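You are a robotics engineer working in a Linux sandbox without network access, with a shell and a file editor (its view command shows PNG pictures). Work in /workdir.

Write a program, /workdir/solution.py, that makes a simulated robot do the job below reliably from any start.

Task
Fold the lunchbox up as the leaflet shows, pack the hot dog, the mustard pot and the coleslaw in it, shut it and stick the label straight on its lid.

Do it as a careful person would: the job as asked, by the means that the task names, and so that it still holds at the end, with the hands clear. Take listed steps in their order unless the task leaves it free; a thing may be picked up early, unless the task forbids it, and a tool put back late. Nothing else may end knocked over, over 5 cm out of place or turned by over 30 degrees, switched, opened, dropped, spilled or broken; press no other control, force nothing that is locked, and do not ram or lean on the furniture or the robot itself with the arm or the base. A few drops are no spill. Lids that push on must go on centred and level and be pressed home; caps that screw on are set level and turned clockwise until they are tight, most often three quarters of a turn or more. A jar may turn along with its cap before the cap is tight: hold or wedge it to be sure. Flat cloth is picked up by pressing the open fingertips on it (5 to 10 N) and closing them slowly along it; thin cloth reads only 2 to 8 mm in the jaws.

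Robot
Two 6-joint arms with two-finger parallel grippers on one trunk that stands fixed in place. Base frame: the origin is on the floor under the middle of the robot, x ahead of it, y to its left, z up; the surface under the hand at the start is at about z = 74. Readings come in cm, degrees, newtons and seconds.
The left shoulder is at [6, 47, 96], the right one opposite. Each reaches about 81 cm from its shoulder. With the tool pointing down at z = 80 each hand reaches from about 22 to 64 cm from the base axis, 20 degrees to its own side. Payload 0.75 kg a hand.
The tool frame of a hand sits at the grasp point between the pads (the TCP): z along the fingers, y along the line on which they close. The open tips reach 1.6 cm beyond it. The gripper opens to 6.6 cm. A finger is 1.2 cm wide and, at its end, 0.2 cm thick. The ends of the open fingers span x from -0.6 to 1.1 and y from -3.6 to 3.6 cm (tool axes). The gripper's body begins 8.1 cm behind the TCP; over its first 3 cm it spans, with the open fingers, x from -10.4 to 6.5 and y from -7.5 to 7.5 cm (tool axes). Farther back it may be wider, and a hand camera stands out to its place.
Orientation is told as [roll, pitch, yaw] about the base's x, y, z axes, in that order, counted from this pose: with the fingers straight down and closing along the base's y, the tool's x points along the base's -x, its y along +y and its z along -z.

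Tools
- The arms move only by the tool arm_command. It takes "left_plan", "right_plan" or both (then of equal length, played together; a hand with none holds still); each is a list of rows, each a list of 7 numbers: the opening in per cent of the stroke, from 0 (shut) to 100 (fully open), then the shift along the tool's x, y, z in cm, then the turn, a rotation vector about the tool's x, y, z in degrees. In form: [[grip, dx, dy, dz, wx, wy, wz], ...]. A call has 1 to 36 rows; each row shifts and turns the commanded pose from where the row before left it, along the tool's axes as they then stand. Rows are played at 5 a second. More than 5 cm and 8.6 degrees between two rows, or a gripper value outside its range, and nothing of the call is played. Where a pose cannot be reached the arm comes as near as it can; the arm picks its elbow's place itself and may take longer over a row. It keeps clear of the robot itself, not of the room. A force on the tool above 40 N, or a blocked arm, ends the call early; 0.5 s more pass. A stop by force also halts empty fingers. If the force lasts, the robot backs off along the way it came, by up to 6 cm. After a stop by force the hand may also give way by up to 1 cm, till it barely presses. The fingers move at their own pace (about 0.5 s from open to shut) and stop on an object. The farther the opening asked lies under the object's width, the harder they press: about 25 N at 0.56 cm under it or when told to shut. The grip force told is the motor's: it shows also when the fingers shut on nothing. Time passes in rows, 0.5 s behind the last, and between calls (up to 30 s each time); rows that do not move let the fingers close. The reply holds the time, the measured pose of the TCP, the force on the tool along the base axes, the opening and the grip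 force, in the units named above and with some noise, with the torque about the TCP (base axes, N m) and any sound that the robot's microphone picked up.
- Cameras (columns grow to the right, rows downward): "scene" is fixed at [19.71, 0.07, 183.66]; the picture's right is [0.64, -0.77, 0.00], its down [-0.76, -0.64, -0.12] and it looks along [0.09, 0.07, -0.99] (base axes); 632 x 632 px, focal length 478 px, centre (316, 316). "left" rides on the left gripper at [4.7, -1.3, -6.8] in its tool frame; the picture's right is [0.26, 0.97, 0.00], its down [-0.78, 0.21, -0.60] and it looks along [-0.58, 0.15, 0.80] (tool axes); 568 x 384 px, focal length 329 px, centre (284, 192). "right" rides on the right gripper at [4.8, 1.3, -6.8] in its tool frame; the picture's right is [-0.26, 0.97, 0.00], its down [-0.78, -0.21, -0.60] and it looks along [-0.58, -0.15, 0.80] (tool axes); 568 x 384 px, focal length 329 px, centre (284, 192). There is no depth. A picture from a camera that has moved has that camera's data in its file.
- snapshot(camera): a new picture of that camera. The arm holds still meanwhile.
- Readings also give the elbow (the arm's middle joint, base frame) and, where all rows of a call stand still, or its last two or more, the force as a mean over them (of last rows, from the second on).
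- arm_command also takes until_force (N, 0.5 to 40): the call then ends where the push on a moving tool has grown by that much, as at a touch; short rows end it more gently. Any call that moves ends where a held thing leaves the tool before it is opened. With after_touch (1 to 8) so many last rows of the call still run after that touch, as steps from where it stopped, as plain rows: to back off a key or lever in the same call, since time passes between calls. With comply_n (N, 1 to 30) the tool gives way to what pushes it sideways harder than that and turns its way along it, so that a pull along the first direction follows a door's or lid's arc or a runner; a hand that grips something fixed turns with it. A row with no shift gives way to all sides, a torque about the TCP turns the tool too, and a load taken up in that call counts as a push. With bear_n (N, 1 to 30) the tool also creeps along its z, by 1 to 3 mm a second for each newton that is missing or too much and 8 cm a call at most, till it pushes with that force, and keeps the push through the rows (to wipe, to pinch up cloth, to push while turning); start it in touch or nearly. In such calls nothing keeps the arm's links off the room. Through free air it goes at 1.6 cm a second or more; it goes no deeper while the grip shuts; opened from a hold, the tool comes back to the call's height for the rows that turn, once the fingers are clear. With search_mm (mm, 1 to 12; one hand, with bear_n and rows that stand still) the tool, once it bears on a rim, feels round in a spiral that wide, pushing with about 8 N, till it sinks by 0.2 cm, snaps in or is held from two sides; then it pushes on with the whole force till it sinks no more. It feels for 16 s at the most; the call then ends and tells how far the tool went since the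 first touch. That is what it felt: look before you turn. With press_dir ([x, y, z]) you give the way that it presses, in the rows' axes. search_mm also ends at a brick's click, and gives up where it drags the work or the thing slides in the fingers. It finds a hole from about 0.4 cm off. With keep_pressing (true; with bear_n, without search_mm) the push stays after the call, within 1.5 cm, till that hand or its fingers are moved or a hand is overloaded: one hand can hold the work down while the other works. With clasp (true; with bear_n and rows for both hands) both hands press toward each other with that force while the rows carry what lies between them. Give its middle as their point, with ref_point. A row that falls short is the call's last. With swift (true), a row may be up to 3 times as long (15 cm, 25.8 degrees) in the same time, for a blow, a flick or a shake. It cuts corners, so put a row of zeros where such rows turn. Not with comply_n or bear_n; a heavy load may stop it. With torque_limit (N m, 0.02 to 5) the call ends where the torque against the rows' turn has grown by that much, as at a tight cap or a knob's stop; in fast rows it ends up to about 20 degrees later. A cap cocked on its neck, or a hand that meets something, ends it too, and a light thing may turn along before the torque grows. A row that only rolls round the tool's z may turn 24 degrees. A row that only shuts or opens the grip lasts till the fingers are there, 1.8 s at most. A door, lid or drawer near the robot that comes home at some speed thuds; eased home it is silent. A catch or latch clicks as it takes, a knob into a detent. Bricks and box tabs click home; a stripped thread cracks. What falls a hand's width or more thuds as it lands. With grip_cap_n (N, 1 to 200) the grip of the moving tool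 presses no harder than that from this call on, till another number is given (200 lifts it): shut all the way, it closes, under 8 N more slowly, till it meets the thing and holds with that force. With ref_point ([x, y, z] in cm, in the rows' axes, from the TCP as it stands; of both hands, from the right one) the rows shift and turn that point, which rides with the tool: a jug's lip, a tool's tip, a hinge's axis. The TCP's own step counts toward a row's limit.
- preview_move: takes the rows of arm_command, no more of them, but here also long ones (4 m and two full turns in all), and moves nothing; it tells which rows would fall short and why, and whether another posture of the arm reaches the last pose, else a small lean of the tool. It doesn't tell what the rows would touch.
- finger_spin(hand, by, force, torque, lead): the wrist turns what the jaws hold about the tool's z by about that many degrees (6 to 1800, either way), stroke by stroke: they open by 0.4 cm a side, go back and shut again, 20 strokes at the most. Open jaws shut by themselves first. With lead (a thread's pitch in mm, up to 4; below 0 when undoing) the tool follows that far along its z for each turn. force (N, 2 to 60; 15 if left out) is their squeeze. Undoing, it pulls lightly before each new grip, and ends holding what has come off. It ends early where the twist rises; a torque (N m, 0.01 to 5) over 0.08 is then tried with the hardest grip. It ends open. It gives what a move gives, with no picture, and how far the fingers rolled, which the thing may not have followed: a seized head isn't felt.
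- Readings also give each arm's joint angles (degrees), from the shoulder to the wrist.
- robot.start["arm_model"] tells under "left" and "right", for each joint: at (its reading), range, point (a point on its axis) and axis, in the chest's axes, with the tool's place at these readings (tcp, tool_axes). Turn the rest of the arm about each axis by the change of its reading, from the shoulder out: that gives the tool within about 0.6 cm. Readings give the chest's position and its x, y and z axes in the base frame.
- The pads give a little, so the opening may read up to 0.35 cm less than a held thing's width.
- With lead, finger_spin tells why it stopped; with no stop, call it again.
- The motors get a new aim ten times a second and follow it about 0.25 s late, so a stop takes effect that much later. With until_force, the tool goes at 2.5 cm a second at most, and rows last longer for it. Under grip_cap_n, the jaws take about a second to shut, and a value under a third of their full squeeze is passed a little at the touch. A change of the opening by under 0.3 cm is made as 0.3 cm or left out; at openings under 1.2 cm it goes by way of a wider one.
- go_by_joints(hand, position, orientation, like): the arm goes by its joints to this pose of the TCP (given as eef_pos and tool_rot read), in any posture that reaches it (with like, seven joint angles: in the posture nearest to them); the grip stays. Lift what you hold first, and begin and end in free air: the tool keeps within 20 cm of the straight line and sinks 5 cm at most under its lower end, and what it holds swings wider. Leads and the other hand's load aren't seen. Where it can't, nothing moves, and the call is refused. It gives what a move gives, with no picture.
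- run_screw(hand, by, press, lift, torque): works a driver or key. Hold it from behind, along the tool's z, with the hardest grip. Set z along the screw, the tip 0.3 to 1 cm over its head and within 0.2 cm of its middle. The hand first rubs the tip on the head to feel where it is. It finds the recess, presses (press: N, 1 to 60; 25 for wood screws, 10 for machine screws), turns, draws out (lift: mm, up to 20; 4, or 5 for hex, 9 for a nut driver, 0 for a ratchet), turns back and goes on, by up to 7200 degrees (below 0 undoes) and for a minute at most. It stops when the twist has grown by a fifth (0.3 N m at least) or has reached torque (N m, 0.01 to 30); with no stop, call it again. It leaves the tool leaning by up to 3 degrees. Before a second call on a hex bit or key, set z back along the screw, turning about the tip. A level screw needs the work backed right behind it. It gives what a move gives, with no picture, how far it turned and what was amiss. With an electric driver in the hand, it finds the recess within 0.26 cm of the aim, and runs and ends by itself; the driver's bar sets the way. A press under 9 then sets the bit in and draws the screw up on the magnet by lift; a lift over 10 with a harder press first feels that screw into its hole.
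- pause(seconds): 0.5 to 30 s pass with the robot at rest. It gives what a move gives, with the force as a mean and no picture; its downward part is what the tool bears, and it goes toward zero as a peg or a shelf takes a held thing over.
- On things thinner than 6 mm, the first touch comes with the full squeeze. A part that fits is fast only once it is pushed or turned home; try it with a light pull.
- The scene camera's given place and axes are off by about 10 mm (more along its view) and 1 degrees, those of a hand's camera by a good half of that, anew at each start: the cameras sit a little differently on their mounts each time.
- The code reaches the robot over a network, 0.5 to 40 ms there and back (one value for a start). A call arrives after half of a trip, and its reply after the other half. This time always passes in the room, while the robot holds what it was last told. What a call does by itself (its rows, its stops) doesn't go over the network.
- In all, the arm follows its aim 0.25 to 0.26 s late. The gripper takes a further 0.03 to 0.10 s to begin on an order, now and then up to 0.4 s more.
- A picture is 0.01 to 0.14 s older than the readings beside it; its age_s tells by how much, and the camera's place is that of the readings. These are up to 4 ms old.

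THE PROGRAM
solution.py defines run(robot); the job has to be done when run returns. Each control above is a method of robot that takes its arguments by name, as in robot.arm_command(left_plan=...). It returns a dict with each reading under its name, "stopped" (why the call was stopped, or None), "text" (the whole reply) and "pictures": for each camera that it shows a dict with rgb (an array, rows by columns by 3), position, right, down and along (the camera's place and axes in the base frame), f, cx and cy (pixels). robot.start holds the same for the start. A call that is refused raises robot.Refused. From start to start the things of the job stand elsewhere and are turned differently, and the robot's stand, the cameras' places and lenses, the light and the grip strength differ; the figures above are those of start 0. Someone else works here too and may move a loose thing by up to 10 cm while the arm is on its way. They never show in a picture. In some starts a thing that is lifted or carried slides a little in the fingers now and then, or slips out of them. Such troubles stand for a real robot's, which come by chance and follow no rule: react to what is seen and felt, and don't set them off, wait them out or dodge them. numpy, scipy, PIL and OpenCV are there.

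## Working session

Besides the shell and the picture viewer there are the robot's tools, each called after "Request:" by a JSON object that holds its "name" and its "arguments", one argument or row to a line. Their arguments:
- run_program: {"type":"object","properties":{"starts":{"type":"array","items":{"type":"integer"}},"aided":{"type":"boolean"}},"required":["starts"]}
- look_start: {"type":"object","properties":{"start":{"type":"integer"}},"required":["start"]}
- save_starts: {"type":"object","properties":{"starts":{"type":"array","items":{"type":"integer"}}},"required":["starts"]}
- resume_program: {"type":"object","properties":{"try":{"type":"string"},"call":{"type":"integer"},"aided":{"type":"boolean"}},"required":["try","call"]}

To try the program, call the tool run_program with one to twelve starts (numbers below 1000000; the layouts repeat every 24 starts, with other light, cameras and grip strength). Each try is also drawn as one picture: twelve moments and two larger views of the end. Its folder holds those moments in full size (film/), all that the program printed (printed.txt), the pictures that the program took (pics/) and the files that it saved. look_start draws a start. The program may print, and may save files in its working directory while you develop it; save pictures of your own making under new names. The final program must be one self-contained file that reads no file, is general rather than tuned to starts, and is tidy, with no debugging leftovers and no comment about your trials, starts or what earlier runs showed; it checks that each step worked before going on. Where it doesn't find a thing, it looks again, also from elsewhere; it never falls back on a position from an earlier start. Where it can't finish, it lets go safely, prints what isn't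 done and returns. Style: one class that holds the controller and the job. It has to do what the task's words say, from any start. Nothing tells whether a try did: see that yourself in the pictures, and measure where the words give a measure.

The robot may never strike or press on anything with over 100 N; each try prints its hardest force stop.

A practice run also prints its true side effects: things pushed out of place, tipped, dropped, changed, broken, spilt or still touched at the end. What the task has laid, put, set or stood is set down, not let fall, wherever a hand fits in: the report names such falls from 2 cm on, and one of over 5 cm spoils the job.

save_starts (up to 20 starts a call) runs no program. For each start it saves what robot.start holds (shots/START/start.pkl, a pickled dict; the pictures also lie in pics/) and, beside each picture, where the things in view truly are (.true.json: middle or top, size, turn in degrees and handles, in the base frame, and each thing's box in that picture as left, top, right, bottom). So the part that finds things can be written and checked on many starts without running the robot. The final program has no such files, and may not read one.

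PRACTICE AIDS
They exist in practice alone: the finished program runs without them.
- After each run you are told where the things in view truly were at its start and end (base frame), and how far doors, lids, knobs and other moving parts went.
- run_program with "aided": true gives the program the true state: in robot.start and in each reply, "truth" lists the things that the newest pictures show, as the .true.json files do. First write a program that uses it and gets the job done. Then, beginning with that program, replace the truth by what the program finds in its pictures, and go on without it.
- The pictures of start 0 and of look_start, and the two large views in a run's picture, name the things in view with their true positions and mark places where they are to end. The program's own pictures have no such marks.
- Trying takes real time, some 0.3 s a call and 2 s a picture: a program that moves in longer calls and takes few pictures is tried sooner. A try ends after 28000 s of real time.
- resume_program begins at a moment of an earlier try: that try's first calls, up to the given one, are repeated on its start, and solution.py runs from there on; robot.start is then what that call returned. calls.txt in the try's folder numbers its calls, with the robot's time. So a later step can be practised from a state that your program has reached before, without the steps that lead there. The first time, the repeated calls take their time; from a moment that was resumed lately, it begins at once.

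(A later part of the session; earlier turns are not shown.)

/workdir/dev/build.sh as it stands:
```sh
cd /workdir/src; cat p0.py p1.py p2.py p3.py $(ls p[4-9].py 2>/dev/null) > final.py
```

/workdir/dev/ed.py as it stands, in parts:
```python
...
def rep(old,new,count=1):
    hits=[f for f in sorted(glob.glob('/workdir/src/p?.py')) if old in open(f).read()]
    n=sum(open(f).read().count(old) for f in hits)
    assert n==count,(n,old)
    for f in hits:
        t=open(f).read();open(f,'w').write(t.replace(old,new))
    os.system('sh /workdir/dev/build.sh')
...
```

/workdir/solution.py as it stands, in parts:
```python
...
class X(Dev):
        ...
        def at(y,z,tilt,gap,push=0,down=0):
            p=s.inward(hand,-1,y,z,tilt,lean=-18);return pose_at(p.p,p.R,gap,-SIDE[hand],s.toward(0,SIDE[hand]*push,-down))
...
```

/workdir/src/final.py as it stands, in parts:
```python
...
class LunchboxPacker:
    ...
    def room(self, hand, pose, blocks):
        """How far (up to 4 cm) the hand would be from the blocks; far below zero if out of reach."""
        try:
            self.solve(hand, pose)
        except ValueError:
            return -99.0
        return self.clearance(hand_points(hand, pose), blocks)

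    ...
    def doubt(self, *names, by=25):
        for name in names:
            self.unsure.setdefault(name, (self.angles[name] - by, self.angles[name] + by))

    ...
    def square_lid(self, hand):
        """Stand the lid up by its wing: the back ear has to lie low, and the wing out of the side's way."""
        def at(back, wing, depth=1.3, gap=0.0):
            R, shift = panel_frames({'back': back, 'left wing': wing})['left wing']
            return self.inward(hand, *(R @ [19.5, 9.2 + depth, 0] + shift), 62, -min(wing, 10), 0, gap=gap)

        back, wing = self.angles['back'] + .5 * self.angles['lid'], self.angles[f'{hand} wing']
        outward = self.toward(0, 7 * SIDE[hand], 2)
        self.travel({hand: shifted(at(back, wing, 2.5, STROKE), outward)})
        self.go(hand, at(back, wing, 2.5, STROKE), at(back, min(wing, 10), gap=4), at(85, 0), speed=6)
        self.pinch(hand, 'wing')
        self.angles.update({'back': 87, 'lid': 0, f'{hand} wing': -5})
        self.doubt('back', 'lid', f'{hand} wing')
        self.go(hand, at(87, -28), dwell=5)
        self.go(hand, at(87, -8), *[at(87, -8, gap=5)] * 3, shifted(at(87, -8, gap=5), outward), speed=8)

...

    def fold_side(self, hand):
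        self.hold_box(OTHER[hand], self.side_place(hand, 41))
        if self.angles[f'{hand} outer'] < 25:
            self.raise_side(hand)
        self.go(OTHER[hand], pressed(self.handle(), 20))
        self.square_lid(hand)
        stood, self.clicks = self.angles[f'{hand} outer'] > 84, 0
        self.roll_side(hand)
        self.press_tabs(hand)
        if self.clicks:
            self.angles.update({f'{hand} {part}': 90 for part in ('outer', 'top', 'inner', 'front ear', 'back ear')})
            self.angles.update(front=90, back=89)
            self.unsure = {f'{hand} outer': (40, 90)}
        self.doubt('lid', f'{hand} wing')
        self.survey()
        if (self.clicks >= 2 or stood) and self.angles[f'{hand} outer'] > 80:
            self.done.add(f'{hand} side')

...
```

```bash
cd /workdir; cat dev/h.py; cat dev/sweep.py; cat dev/mk.sh; cat dev/sum.sh; cat dev/L.sh; cat dev/tl.py; cat /tmp/body.txt
```

```text
"""dev harness around the final program"""
import sys,os,time,traceback,copy
sys.path[:0]=['/workdir/dev']
from util import pickle,json,glob,grid,Image
import importlib.util
_sp=importlib.util.spec_from_file_location('final',os.environ.get('FINAL','/workdir/src/final.py'));final=importlib.util.module_from_spec(_sp);sys.modules['final']=final;_sp.loader.exec_module(final)
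from final import *
TN={'front':'front wall','back':'back wall','lid':'lid','flap':'tuck flap'};SH={'front':'F','back':'B','lid':'Lid','flap':'T','floor':'fl'}
for h in HANDS:
    for a,b,c in(('front ear','front ear','FE'),('back ear','back ear','BE'),('outer','outer wall','O'),('top','wall top','T'),('inner','inner wall','I'),('wing','lid wing','W')):
        TN[f'{h} {a}']=f'{h} {b}';SH[f'{h} {a}']=h[0]+c
fm=lambda v,k=1:' '.join(f'{x:.{k}f}' for x in np.ravel(v))
def truebox(T):
    M={'lunchbox':0,'lunchbox back wall':6.4,'lunchbox front wall':-6.4,'lunchbox left outer wall':10.32j,'lunchbox right outer wall':-10.32j}
    N=[n for n in M if n in T]
    if len(N)<2: return np.r_[T['lunchbox']['centre'][:2],T['lunchbox']['yaw']+90] if 'lunchbox' in T else None
    a=np.array([M[n] for n in N]);b=np.array([complex(*T[n].get('pivot',T[n]['centre'])[:2]) for n in N])
    r=np.sum((b-b.mean())*np.conj(a-a.mean()));r/=abs(r);c=b.mean()-r*a.mean();return np.array([c.real,c.imag,np.degrees(np.angle(r))])
def trueang(T):
    A={k:T['lunchbox '+v]['now'] for k,v in TN.items() if 'lunchbox '+v in T};b=truebox(T)
    for w in('back','front'):
        for h in HANDS:
            e=T.get(f'lunchbox {h} {w} ear')
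            if e and w not in A and b is not None: A[w]=np.degrees(np.arctan2(abs(e['axis'][2]),SIDE[h]*(np.array(e['axis'])@rot_z(b[2]))[0]))
    return A
def trueplace(T,n):
    if n not in T: return None
    t=T[n];return np.r_[t['centre'][:2],(t['yaw']+90+180)%360-180 if n=='label' else (t['yaw']+90)%180-90 if n=='hot dog' else 0]
def overlay(s,v,small=False):
    im=v.rgb.copy();P,l,w=s.box_probes(v,s.box_model(s.angles))
    for u in project(v.camera,to_world(s.box,P[(l<8)&(w>.05)])):
        if abs(u).max()<2000: cv2.circle(im,tuple(np.rint(u).astype(int).tolist()),1 if v.name!='scene' else 0,(0,255,0),-1)
    return show(s,v,im)
def show(s,v,im):
    if v.name=='scene':
        u=project(v.camera,s.spot(3,0,4));im=cv2.resize(cv2.getRectSubPix(im,(284,192),tuple(map(float,u))),(568,384))
    else: im=im[::-1,::-1]
    return np.ascontiguousarray(im)
def packview(v): return dict(name=v.name,png=cv2.imencode('.png',v.rgb)[1],open=cv2.imencode('.png',v.open.astype(np.uint8))[1],camera=v.camera,T=v.T,n=v.n,joints=getattr(v,'joints',None),told=getattr(v,'told',None),hands=v.hands)
def loadview(d):
    v=SimpleNamespace(**{**d,'rgb':cv2.imdecode(d['png'],-1),'open':cv2.imdecode(d['open'],-1).astype(np.float32)});LunchboxPacker.develop(v);return v
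class Stop(BaseException): pass
class Dev(LunchboxPacker):
    use=()      # which finders are replaced by the truth
    until=None  # stop before this step
    def setup(s,resume=None):
        s.D=SimpleNamespace(n=0,views={},fits=[],states={},what='',t0=time.time(),count=0);s.shift=np.zeros(3)
        if resume:
            st=pickle.load(open(f'/workdir/runs/{resume[0]}/states.pkl','rb'))
            s.__dict__.update(pickle.loads(st[resume[1]]));s.D.n=resume[1];s.D.states={k:v for k,v in st.items() if k<resume[1]}
    def keep(s):
        s.D.states[s.D.n]=pickle.dumps({k:({a:b for a,b in v.items() if a!='pictures'} if k=='reading' else v) for k,v in s.__dict__.items() if k not in('robot','D')})
    def call(s,name,**kw):
        r=super().call(name,**kw);s.D.n+=1
        if name=='arm_command':
            o=f'  [{s.D.n}] {r["clock"]} '+'>'.join(f'{f.name}:{f.lineno}' for f in traceback.extract_stack() if f.filename.endswith('final.py') and f.name not in('work','attempt','move','play','go'))
            for h in HANDS:
                if h+'_plan' in kw and s.box is not None:
                    P=s.measured(h);o+=f' {h[0].upper()}({fm(to_local(s.box,P.p))}) e({fm((P.p-s.goal[h].p)@rot_z(s.box[2])*10,0)}) F({fm(r[h+"_force"],0)}) g{P.gap:.2f}'
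            print(o)
        if name!='snapshot':
            for l in r['text'].split('\n'):
                if l and not l.startswith(('left_','right_','clock','chest')) and 'allow a turn' not in l and 'stops so far' not in l: print('   !!',l[:200])
        return r
    def look(s,name):
        v=super().look(name);v.T={t['name']:t for t in s.reading.get('truth',[])};v.n=s.D.n;v.hands={h:s.measured(h) for h in HANDS};s.D.views[v.n]=packview(v);return v
    @staticmethod
    def merged(views):
        T={}
        for v in views: T.update(v.T)
        return T
    def calibrate(s):
        super().calibrate();T=s.merged(SimpleNamespace(T=v['T']) for v in s.D.views.values())
        if T: s.shift=s.box-truebox(T);print('* calibrated',fm(s.box),'err',fm(s.shift,2),'scene',s.scene_camera is not None)
    def fit_box(s,views,hinges,*a,**k):
        rec=dict(kind='box',what=s.D.what,views=[v.n for v in views],box=np.array(s.box),angles=dict(s.angles),hinges=dict(hinges),a=a,k=k,shift=s.shift,done=set(s.done));s.D.fits.append(rec)
        q=super().fit_box(views,hinges,*a,**k);T=s.merged(views);tb=truebox(T) if T else None
        if tb is None: print(f'* fit[{s.D.n}] q{q:.2f} ({fm(s.box)})',' '.join(f'{SH[n]}={s.angles[n]:.0f}' for n in hinges));return q
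        A=trueang(T)
        print(f'* fit[{s.D.n}] q{q:.2f} true({fm(tb+s.shift)}) err({fm(s.box-tb-s.shift)})',' '.join(f'{SH[n]}{"=" if n in hinges else "~"}{A[n]:.0f}'+(f'({s.angles[n]-A[n]:+.0f})' if abs(s.angles[n]-A[n])>3.5 else '') for n in A if n in hinges or abs(s.angles[n]-A[n])>6))
        if 'box' in s.use: s.box=tb+s.shift;s.angles={**s.angles,**A};return .5
        return q
    def found(s,kind,name,views,place,a,k):
        s.D.fits.append(dict(kind=kind,what=s.D.what,views=[v.n for v in views],box=np.array(s.box),angles=dict(s.angles),a=a,k=k,shift=s.shift))
        t=trueplace(s.merged(views),name)
        if t is not None: t=t+s.shift*[1,1,0]
        print(f'* {name}[{s.D.n}]',None if place is None else f'({fm(place)})','' if t is None else f'true({fm(t)})' if place is None else f'err({fm(np.r_[(place-t)[:2],(place-t+90)[2]%180-90])})');return t
    def find_food(s,views,*a,**k):
        p=super().find_food(views,*a,**k);t=s.found('food',a[0],views,p,a,k)
        if 'food' in s.use: return t if t is not None and abs(t-a[1])[:2].max()<a[2]+1 else None
        return p
    def find_label(s,views,*a,**k):
        p=super().find_label(views,*a,**k);t=s.found('label','label',views,p,a,k);return t if 'label' in s.use else p
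    def attempt(s,what,step):
        s.keep();s.D.what=what;print(f'## [{s.D.n}] {s.reading["clock"]:.0f}s {what}')
        if s.until and s.until(what): raise Stop
        super().attempt(what,step)
    watch=();cams=('scene',);every=1
    def move(s,ways,speed=12.0,dwell=0,**kw):
        st=[f for f in traceback.extract_stack() if f.name in s.watch]
        if not st: return super().move(ways,speed,dwell,**kw)
        n=max(map(len,ways.values()))
        for k in range(0,n,s.every):
            super().move({h:w[min(k,len(w)-1):k+s.every] for h,w in ways.items()},speed,dwell*(k+s.every>=n),**kw);s.see(f'{st[-1].lineno}.{k}')
    def see(s,tag,cams=None):
        V=[s.look(c) for c in cams or s.cams];T=s.merged(V);A=trueang(T);old=getattr(s.D,'told',{});ch={k:v for k,v in A.items() if abs(v-old.get(k,s.angles[k]))>2.5};s.D.told={**old,**ch};b=truebox(T)
        print(f'% {tag}','' if b is None else fm(b+s.shift-s.box),' '.join(f'{SH[k]}={v:.0f}' for k,v in ch.items()))
        for v in V[:getattr(s,'shown',1)]:
            im=show(s,v,v.rgb);cv2.putText(im,tag,(4,24),0,.9,(0,200,0),2);s.D.shots=getattr(s.D,'shots',[])+[im]
        return T
    def finish(s):
        if hasattr(s.D,'shots'):
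            n=len(s.D.shots);M=grid(s.D.shots,int(np.ceil(n**.5)));k=min(.8,(.8e6/M.shape[0]/M.shape[1])**.5);Image.fromarray(M).save('see.png');Image.fromarray(cv2.resize(M,None,fx=k,fy=k,interpolation=cv2.INTER_AREA)).save('/workdir/v/see.png')
        s.keep();pickle.dump(s.D.states,open('states.pkl','wb'));pickle.dump((s.D.views,s.D.fits),open('views.pkl','wb'))
def lab(cls,robot,resume=None,fn=None):
    sys.stdout=open('out.txt','w',buffering=1)
    s=cls(robot);s.setup(resume)
    try: fn(s) if fn else s.work()
    except Stop: pass
    except Exception as e: print('## CRASH',[f'{os.path.basename(f.filename)}:{f.lineno}' for f in traceback.extract_tb(e.__traceback__)][1:],repr(e)[:300])
    s.finish();print(f'## end [{s.D.n}] {s.reading["clock"]:.0f}s real {time.time()-s.D.t0:.0f}s');sys.stdout.close();sys.stdout=sys.__stdout__
    return s
def peek(robot,name='a'):
    from util import save
    P={c:robot.snapshot(camera=c) for c in('scene','left','right')};T={t['name']:t for r in P.values() for t in r.get('truth',[])}
    p=P['scene']['pictures']['scene'];from util import proj
    u=proj({k:np.array(v) for k,v in p.items()},[38,6,80]);ims=[cv2.resize(cv2.getRectSubPix(p['rgb'],(284,192),tuple(map(float,u))),(568,384))]+[P[c]['pictures'][c]['rgb'][::-1,::-1] for c in HANDS]
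    save(name,cv2.resize(grid(ims,3),None,fx=.8,fy=.8,interpolation=cv2.INTER_AREA));print(fm(truebox(T)),T.get('lunchbox',{}).get('tilt'),{SH[k]:round(v) for k,v in trueang(T).items()})
import sys; sys.path.insert(0,'/workdir/dev')
from h import *
class X(Dev):
    use=()
    def until(s,what): return s.tries[what]>=2
def run(robot): lab(X,robot)
# mk.sh RUN CALL 'class body lines'
cat > /workdir/solution.py <<EOT
import sys; sys.path.insert(0,'/workdir/dev')
from h import *
class X(Dev):
    use=()
    def until(s,what): return s.tries[what]>=2
$3
def run(robot): lab(X,robot,$( [ -n "$1" ] && echo "('$1',$2)" || echo None ))
EOT
# summary of the newest run group: sum.sh NNN [pattern]
cd /workdir/runs; for d in $1_*; do echo "=== $d"; grep -E "${2:-^##|!!|While|Not done}" $d/out.txt | sed -E 's/\(the readings are from after the stop\)//; s/; the commanded pose.*//; s/^## //; s/ the / /g; s/^ +//' | cut -c1-170 | tr '\n' ';'; echo; done
L () 
{ 
    awk -v a=$2 -v b=$3 '{if(match($0,/\[[0-9]+\]/)){n=substr($0,RSTART+1,RLENGTH-2)+0} if(n>=a&&n<=b)print}' $1/out.txt | sed -E 's/ [a-z_]+:[0-9]+>/ /; s/>travel:[0-9]+/>tr/; s/^ +//' | cut -c1-170;
    echo
}
"""tl.py 'B lW' runs: timeline of true angles"""
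from rv import *
inv={v:k for k,v in SH.items()}
for d in sorted(sum((glob.glob(f'/workdir/runs/{p}*/views.pkl') for p in sys.argv[2:]),[])):
    run=d.split('/')[-2];V,F=load(run)
    for a in sys.argv[1].split():
        o=[];last=0
        for n in sorted(V):
            x=trueang(V[n]['T']).get(inv[a])
            if x is not None and abs(x-last)>.9: o.append(f'{n}:{x:.0f}');last=x
        print(run,a,' '.join(o))
    cams=('left','scene');shown=1
    def roll_side(s,hand):
        s.D.told={k:0 for k in s.angles};s.see('squared');super().roll_side(hand)
    def press_tabs(s,hand):
        def at(y,z,tilt,gap,push=0,down=0):
            p=s.inward(hand,-1,y,z,tilt,lean=-18);return pose_at(p.p,p.R,gap,-SIDE[hand],s.toward(0,SIDE[hand]*push,-down))
        s.see('start')
        for push in (4,8,14):
            s.go(hand,at(9.0,3,-7,2.4),speed=4);s.see('up')
            s.go(hand,at(9.5,3,-7,1.8,push),speed=4);s.see('in')
            s.go(hand,at(9.5,2,-7,1.8,push,push),speed=2);s.see('mid')
            s.go(hand,at(9.5,.7,-7,1.8,push,push),speed=2);s.see('down')
            if s.clicks>=2: break
        raise Stop
```

```bash
cd /workdir/dev; cat ed.py; python3 - <<'EOF'
from ed import *
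rep("""        self.go(hand, at(87, -28), dwell=5)
""","""        bends = [at(87, angle) for angle in np.linspace(-8, -8 - min(20, 1.5 * max(wing + 3, 0)), 4)]
        self.go(hand, *(pose for pose in bends if self.room(hand, pose, []) > 0), dwell=5)
""")
rep("""    def fold_side(self, hand):
        self.hold_box""","""    def fold_side(self, hand):
        self.doubt(f'{hand} wing', by=50)
        self.hold_box""")
EOF
cp sweep.py ../solution.py; cat ../src/p2.py
```

```text
import glob,os
def rep(old,new,count=1):
    hits=[f for f in sorted(glob.glob('/workdir/src/p?.py')) if old in open(f).read()]
    n=sum(open(f).read().count(old) for f in hits)
    assert n==count,(n,old)
    for f in hits:
        t=open(f).read();open(f,'w').write(t.replace(old,new))
    os.system('sh /workdir/dev/build.sh')
def method(name,text):
    """replace a whole method (with its decorator) by text; empty text removes it"""
    import re
    for f in sorted(glob.glob('/workdir/src/p?.py')):
        t=open(f).read();m=re.search(r'^(    @staticmethod\n)?    def '+name+r'\(.*?\n(?=^    (def |@|# ----)|^\S|\Z)',t,re.S|re.M)
        if m:
            tail='\n'*(len(m.group(0))-len(m.group(0).rstrip('\n')))
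            open(f,'w').write(t[:m.start()]+(text.strip('\n')+tail if text else '')+t[m.end():]);os.system('sh /workdir/dev/build.sh');return
    raise KeyError(name)
    # ---- Pictures

    def look(self, name):
        """Take a picture, with its camera placed, the hands masked and the colours balanced on the table."""
        picture = self.call('snapshot', camera=name)['pictures'][name]
        axes = Rotation.from_matrix(np.stack([picture[key] for key in ('right', 'down', 'along')], 1)).as_matrix()
        view = SimpleNamespace(name=name, rgb=np.asarray(picture['rgb']), camera=SimpleNamespace(
            position=np.array(picture['position'], float), R=axes, focal=picture['f'],
            centre=np.array([picture['cx'], picture['cy']]) - .5))
        if name in HANDS:
            view.joints, view.told = self.joints(name), view.camera
            view.camera = self.hand_camera(view, self.offset[name], self.mount[name])
        elif self.scene_camera:
            view.camera = self.scene_camera
        view.open = np.ones(view.rgb.shape[:2], np.float32)
        for hand in HANDS:
            for part in np.split(hand_points(hand, self.measured(hand)), HAND_SHAPE[hand][2])[:2 if hand == name else None]:
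                part = part[(part - view.camera.position) @ view.camera.R[:, 2] > 1]
                if len(part) > 2:
                    cv2.fillConvexPoly(view.open, cv2.convexHull(project(view.camera, part).astype(np.int32)), 0)
        self.develop(view)
        return view

    @staticmethod
    def hand_camera(view, offset, mount):
        """Where a hand's camera truly was, given the errors of the joints and of its mount."""
        told_tcp, told_axes = forward(view.name, view.joints)
        tcp, axes = forward(view.name, view.joints + offset)
        return SimpleNamespace(position=tcp + axes @ ((view.told.position - told_tcp) @ told_axes + mount[:3]),
                               R=axes @ rot_vector(mount[3:6]) @ told_axes.T @ view.told.R,
                               focal=view.told.focal * (1 + mount[6] / 100), centre=view.told.centre)

    @staticmethod
    def develop(view):
        """Add balanced colours, and a map that is 1 on card, -1 on the table and 0 on anything dark."""
        camera, colours = view.camera, blur(view.rgb.astype(np.float32), .7)
        pixels = np.dstack(np.meshgrid(np.arange(colours.shape[1]), np.arange(colours.shape[0])))
        rays = np.dstack([(pixels - camera.centre) / camera.focal, np.ones(colours.shape[:2])]) @ camera.R.T
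        ground = camera.position + rays * (TABLE - camera.position[2]) / np.minimum(rays[..., 2:], -1e-3)
        view.bench = (ground[..., 0] > 8) & (ground[..., 0] < 64) & (abs(ground[..., 1] - 3) < 50)
        table = colours[view.bench][::7] if view.bench.mean() > .03 else colours.reshape(-1, 3)[::7]
        white = np.median(table[table.sum(1) >= .93 * np.percentile(table.sum(1), 97)], axis=0)
        view.colours = colours / np.maximum(white, 60).astype(np.float32)
        view.light = view.colours.mean(2) + .015
        view.warm = (view.colours[..., 0] - view.colours[..., 2]) / (3 * view.light)
        card = ramp(view.warm - .05 * ramp(view.light, .5, .3), .05, .08)
        view.card = (card - (1 - card) * ramp(view.light, .45, .6)) * view.open

    def viewpoint(self, hand, target, R, height):
        """The open hand with these axes, at this height, looking at the target as nearly as it can."""
        gaze, camera = R @ GAZE[hand], R @ (CAMERA[hand] - TIP)
        point = target - gaze * (target[2] - TABLE - height - camera[2]) / gaze[2] - camera
        point[0] = np.clip(point[0], 24, 54)
        for share in np.linspace(0, 1, 21):
            pose = pose_at(point + ([34, 24 * SIDE[hand], point[2]] - point) * share, R, STROKE)
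            if self.room(hand, pose, []) > 0 and self.solve(hand, pose)[2] > 40:
                break
        return pose

    def lookout(self, hand, target, azimuth, tilt, height):
        """The handiest pose from which the camera looks at the target in the given direction."""
        blocks = self.surroundings() + self.card_blocks()
        neighbour = cKDTree(hand_points(OTHER[hand], self.goal[OTHER[hand]]))
        straighten = Rotation.align_vectors([UP, [0, 1, 0]], [GAZE[hand], [0, 1, 0]], [100, 1])[0].as_matrix()

        def merit(pose):
            room = self.room(hand, pose, blocks)
            if room < -50:
                return -1e6
            room = min(room, neighbour.query(hand_points(hand, pose))[0].min() - 2)
            miss = norm(np.cross(target - pose.p, pose.R @ GAZE[hand]))
            effort = abs(self.solve(hand, pose) - self.wanted[hand]).max() + .3 * abs(self.solve(hand, pose)[5])
            return 100 * min(room, 3) - 15 * miss - effort

        return max((self.viewpoint(hand, target, aim(azimuth, tilt, spin) @ straighten, height + extra)
                    for spin in (0, -45, 45, -90, 90, -135, 135) for extra in (0, 7)),
                   key=lambda pose: merit(pose) - 6 * pose.p[2])

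    @staticmethod
    def rate(view, layers, probes, places):
        """For each place of a thing, the weighted sum of the picture's layers at the thing's probes."""
        points, layer, weights = probes
        camera, height, width = view.camera, *layers.shape[1:]
        scores = np.zeros(len(places))
        for yaw in np.unique(places[:, 2]):
            chosen = places[:, 2] == yaw
            origins = (np.c_[places[chosen, :2], np.full(chosen.sum(), TABLE)] - camera.position) @ camera.R
            x, y, z = (origins.T[:, :, None].astype(np.float32)
                       + (points @ rot_z(yaw).T @ camera.R).T[:, None].astype(np.float32))
            zoom = np.float32(camera.focal) / np.maximum(z, .01)
            columns = np.rint(x * zoom + np.float32(camera.centre[0])).astype(np.int32)
            rows = np.rint(y * zoom + np.float32(camera.centre[1])).astype(np.int32)
            inside = (columns >= 0) & (columns < width) & (rows >= 0) & (rows < height)
            scores[chosen] = (layers.take(((layer * height + rows) * width + columns) * inside) * inside) @ weights
        return scores

    def best_place(self, clues, place, reach, step, turn=0, turn_step=1):
        """Search a grid of places. A clue is a view with its layers and probes."""
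        shifts, turns = (size * np.arange(-round(span / size), round(span / size) + 1)
                         for span, size in ((reach, step), (turn, turn_step)))
        places = lattice(shifts, shifts, turns) + place
        scores = sum(self.rate(*clue, places) for clue in clues) - 1e-6 * norm(places - place)
        return places[scores.argmax()], scores.max()

    @staticmethod
    def scale(view, point):
        """Pixels per cm at the point."""
        return view.camera.focal / max(norm(point - view.camera.position), 15)

    # ---- Calibration on the flat blank

    def spot_blank(self, view, guess, reach, turn):
        """The place of the flat blank as it appears in one picture, and how much of it shows (cm2)."""
        points = np.vstack([marks.face for marks in MARKS.values()] + [(OUTLINE + 1.2 * OUTWARD)[::3]])
        weights = np.concatenate([np.full(len(marks.face), marks.area) for marks in MARKS.values()])
        weights = np.r_[weights, np.full(len(points) - len(weights), -3.0)]
        layers = blur(view.card * view.bench, .5 * self.scale(view, to_world(guess, ZERO)))[None]
        place, _ = self.best_place([(view, layers, (points[::2], 0, weights[::2]))], guess, reach, 2, turn, 6)
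        return self.best_place([(view, layers, (points, 0, weights))], place, 2, .5, 6, 1.5)

    @staticmethod
    def outline_seen(place, camera):
        """The blank's outline as a camera sees it: the lower edge on the near side, else the upper."""
        points, outward = to_world(place, OUTLINE), OUTWARD @ rot_z(place[2]).T
        points[:, 2] += .3 * (((camera.position - points) * outward).sum(1) < 0)
        return points, outward

    def outline_matches(self, view, camera, place, reach):
        """Find the step from card to table within some pixels of each point of the outline."""
        points, outward = self.outline_seen(place, camera)
        pixels = project(camera, points)
        normals = (project(camera, points + .1 * np.cross(UP, outward)) - pixels)[:, ::-1] * [1, -1]
        side = np.sign((normals * (project(camera, points + .1 * outward) - pixels)).sum(1))
        normals *= (side / (norm(normals) + 1e-9))[:, None]
        steps = np.arange(-reach - 5, reach + 5.1, .5)
        warm, light = (sample(image, pixels[:, None] + normals[:, None] * steps[:, None])
                       for image in (view.warm, view.light))
        drop = (warm[:, :-8] - warm[:, 8:])[:, 6:-6]
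        clean = ((minimum_filter1d(light, 21, axis=1)[:, 10:-10] > .24) & (light[:, :-20] > .38)
                 & (light[:, 20:] > .85 * light[:, :-20]))
        score = (drop + (warm[:, :-4] - warm[:, 4:])[:, 8:-8]) * clean
        index, peak = np.arange(len(points)), np.clip(score.argmax(1), 1, score.shape[1] - 2)
        good = (drop[index, peak] > .045) & clean[index, peak - 1] & clean[index, peak + 1]
        before, top, after = (score[index, peak + k] for k in (-1, 0, 1))
        found = steps[10 + peak] + .5 * np.clip(.5 * (before - after) / np.minimum(before - 2 * top + after, -1e-6),
                                                -1, 1)
        return index[good], (pixels + normals * found[:, None])[good], normals[good]

    def trace_blank(self, view, reach):
        """Match the outline in a view. The view keeps the matches and the camera that fits them."""
        def camera(change):
            turn = rot_vector(change[3:])
            return SimpleNamespace(position=middle + turn @ (view.camera.position - middle) + change[:3],
                                   R=turn @ view.camera.R, focal=view.camera.focal, centre=view.camera.centre)

        def misfit(change):
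            return np.r_[((project(camera(change), points) - pixels) * normals).sum(1), .18 * noise * change]

        view.place, _ = self.spot_blank(view, self.box, reach, 6)
        middle, change = to_world(view.place, ZERO), np.zeros(6)
        scale = self.scale(view, middle)
        for span, noise in ((round(1.8 * scale), .4 * scale), (round(scale), .2 * scale), (5, 1), (3, .5)):
            index, pixels, normals = self.outline_matches(view, camera(change), view.place, span)
            if len(index) < 30:
                return False
            points = self.outline_seen(view.place, view.camera)[0][index]
            fit = least_squares(misfit, change, loss='cauchy', f_scale=noise)
            change = fit.x
        good = abs(fit.fun[:-6]) < 1
        view.matches, view.fitted = (index[good], pixels[good], normals[good]), camera(change)
        return good.sum() >= 50 and good.mean() > .65

    def fit_arms(self, views):
        """Find the errors of joints and camera mounts, and the blank's place, that agree with all views."""
        spread = np.tile([.7, .5, .6, 2.5, 1.5, 2.5, .5, .5, .5, .5, .5, .3, .4], 2)
        outlines = [to_local(self.box, self.outline_seen(self.box, view.camera)[0][view.matches[0]]) for view in views]

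        def misfit(values):
            parts = [values[:26] / spread]
            for view, outline in zip(views, outlines):
                own = values[13 * HANDS.index(view.name):]
                pixels = project(self.hand_camera(view, own[:6], own[6:13]), to_world(self.box + values[26:], outline))
                parts.append(.4 * ((pixels - view.matches[1]) * view.matches[2]).sum(1))
            return np.concatenate(parts)

        fit = least_squares(misfit, np.zeros(29))
        if np.std(fit.fun[26:]) > 1:
            raise RuntimeError('the pictures of the blank do not agree')
        self.box = self.box + fit.x[26:]
        for hand, own in zip(HANDS, fit.x[:26].reshape(2, 13)):
            self.offset[hand], self.mount[hand] = own[:6], own[6:]

    def calibrate(self):
        """Use the flat blank as a target to learn where the hands and the cameras truly are."""
        for hand in HANDS:
            self.anchor(hand, self.parked(hand))
        self.box, shown = self.spot_blank(self.look('scene'), np.array([32.0, 8, 0]), 30, 60)
        if shown < 500:
            for hand in HANDS:
                self.travel({hand: self.lookout(hand, np.array([38, 8, TABLE]), -70 * SIDE[hand], 30, 28)})
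                self.box, shown = max((self.box, shown), self.spot_blank(self.look(hand), np.array([32.0, 8, 0]), 30, 60),
                                      key=lambda found: found[1])
        views = []
        for hand in ('right', 'left'):
            side = SIDE[hand]
            for azimuth, tilt, roll, height in ((60, 5, 0, 24), (50, 30, -85, 17), (100, 15, -25, 13),
                                                (75, -8, 20, 13), (100, 30, 95, 17), (45, 15, 60, 22)):
                self.travel({hand: self.viewpoint(hand, self.spot(9, 3 * side), aim(-side * azimuth, tilt, -side * roll),
                                                  height)})
                view = self.look(hand)
                if self.trace_blank(view, 8):
                    views.append(view)
            self.travel({hand: self.parked(hand)})
            if sum(view.name == hand for view in views) < 4:
                raise RuntimeError(f'the {hand} camera did not find the blank')
        self.fit_arms(views)
        view = self.look('scene')
        if self.trace_blank(view, 8):
            view.fitted.position = to_world(self.box, to_local(view.place, view.fitted.position))
            view.fitted.R = rot_z(self.box[2] - view.place[2]) @ view.fitted.R
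            self.scene_camera = view.fitted
        self.done.add('calibrated')

    # ---- Seeing the box

    @staticmethod
    def edge_maps(view):
        """Edges on and around card in eight directions, and where the picture is not hidden by the robot."""
        known = 1 - grow(cv2.morphologyEx(1 - abs(view.card), cv2.MORPH_OPEN, np.ones((5, 5), np.uint8)), 3)
        near = known * grow(ramp(view.card, 0, 1), 3)
        slopes = [np.gradient(blur(image, .7)) for image in (np.log(view.light + .06), 2.5 * view.warm)]
        across = [np.sqrt(sum((dx * np.float32(cos(22.5 * k)) + dy * np.float32(sin(22.5 * k))) ** 2
                              for dy, dx in slopes)) for k in range(8)]
        strength = [np.maximum(across[(k + 4) % 8] - 1.5 * across[k] - .006, 0) for k in range(8)]
        return [edge / (edge + .03) * near for edge in strength], known

    def box_layers(self, view, width):
        """The edge maps, widened to so many cm and negative where there is no edge, and the card map."""
        if not hasattr(view, 'edges'):
            view.edges, view.known = self.edge_maps(view)
        scale = self.scale(view, self.spot(0, 0, 4))
        pixels = width * scale
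        return np.array([blur(grow(edge, .5 * pixels), .7 * pixels) - .25 * view.known for edge in view.edges]
                        + [blur(np.minimum(view.card, view.bench), max(pixels, .5 * scale))])

    @staticmethod
    def box_model(angles):
        """Points on the folded box with their weighted edge directions, then with their face normals."""
        frames = panel_frames(angles)
        rims, alongs, faces, normals = [], [], [], []
        for name, (R, shift) in frames.items():
            marks = MARKS[name]
            rims.append(marks.rim @ R.T + shift)
            alongs.append(marks.along @ R.T * np.where(marks.crease, .8 * ramp(abs(angles[name]), 5, 45), 1)[:, None])
            faces.append(marks.face @ R.T + shift)
            normals.append(np.tile(R[:, 2] * marks.area, (len(marks.face), 1)))
        return frames, np.vstack(rims + faces), np.vstack(alongs), np.vstack(normals)

    def box_probes(self, view, model):
        """Those points of the model that the camera can see, each with its layer and weight."""
        frames, points, alongs, normals = model
        eye = to_local(self.box, view.camera.position)
        seen = np.ones(len(points), bool)
        for name, (R, shift) in frames.items():
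            local, lens = (points - shift) @ R, (eye - shift) @ R
            behind = np.flatnonzero((local[:, 2] * lens[2] < 0) & (abs(local[:, 2]) > .2))
            hits = local[behind, :2] + (lens - local[behind])[:, :2] * local[behind, 2:] / (local[behind, 2:] - lens[2])
            seen[behind[(hits @ MARKS[name].normals.T < MARKS[name].bounds + .1).all(1)]] = False
        rays = (points - eye) / norm(points - eye)[:, None]
        rim = points[:len(alongs)]
        run = project(view.camera, to_world(self.box, rim + .1 * alongs)) - project(view.camera, to_world(self.box, rim))
        layer = np.r_[np.rint(np.arctan2(run[:, 1], run[:, 0]) * 8 / np.pi).astype(int) % 8, np.full(len(normals), 8)]
        size = norm(eye - 4 * UP) / np.maximum(norm(points - eye), 10)
        weights = np.r_[norm(np.cross(alongs, rays[:len(rim)])) * size[:len(rim)],
                        .25 * abs((normals * rays[len(rim):]).sum(1)) * size[len(rim):] ** 2]
        return points[seen], layer[seen], weights[seen] * (.5 if view.name == 'scene' else 1)

    def fit_box(self, views, hinges, reach=4, turn=20):
        """Fit the box's place, and the angles of the hinges within their ranges, to the views."""
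        def clues(angles):
            model = self.box_model(angles)
            return [(view, stack, self.box_probes(view, model)) for view, stack in zip(views, layers)]

        def merit(angles):
            return (sum(self.rate(*clue, self.box[None])[0] for clue in clues(angles))
                    - .01 * sum(abs(angles[name] - expected[name]) for name in hinges))

        expected = dict(self.angles)
        for width, angle_step, angle_reach in ((1.0, 8, 200), (.45, 4, 200), (.2, 2, 6)):
            layers = [self.box_layers(view, width) for view in views]
            self.box, _ = self.best_place(clues(self.angles), self.box, reach, width, turn, 4 * width)
            for name, (low, high) in hinges.items():
                changes = [change for change in angle_step * np.arange(-25, 26)
                           if abs(change) <= angle_reach and low <= self.angles[name] + change <= high]
                options = [self.angles] + [{**self.angles, name: self.angles[name] + change} for change in changes]
                for child, (low, high) in hinges.items():
                    if PANELS[child].parent == name and PANELS[child].axis == PANELS[name].axis:
                        options += [{**self.angles, name: self.angles[name] + change, child: self.angles[child] - change}
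                                    for change in changes if low <= self.angles[child] - change <= high]
                self.angles = max(options, key=merit)
            reach, turn = 1.5 * width, 6 * width
        final = clues(self.angles)
        self.box, _ = self.best_place(final, self.box, .24, .08, 1.2, .3)
        scores = np.zeros(2)
        for view, stack, (points, layer, weights) in final:
            weights = weights * (layer < 8)
            scores += (self.rate(view, stack, (points, layer, weights), self.box[None])[0],
                       self.rate(view, view.known[None], (points, 0, weights), self.box[None])[0])
        return scores[0] / (scores[1] + 10)
```

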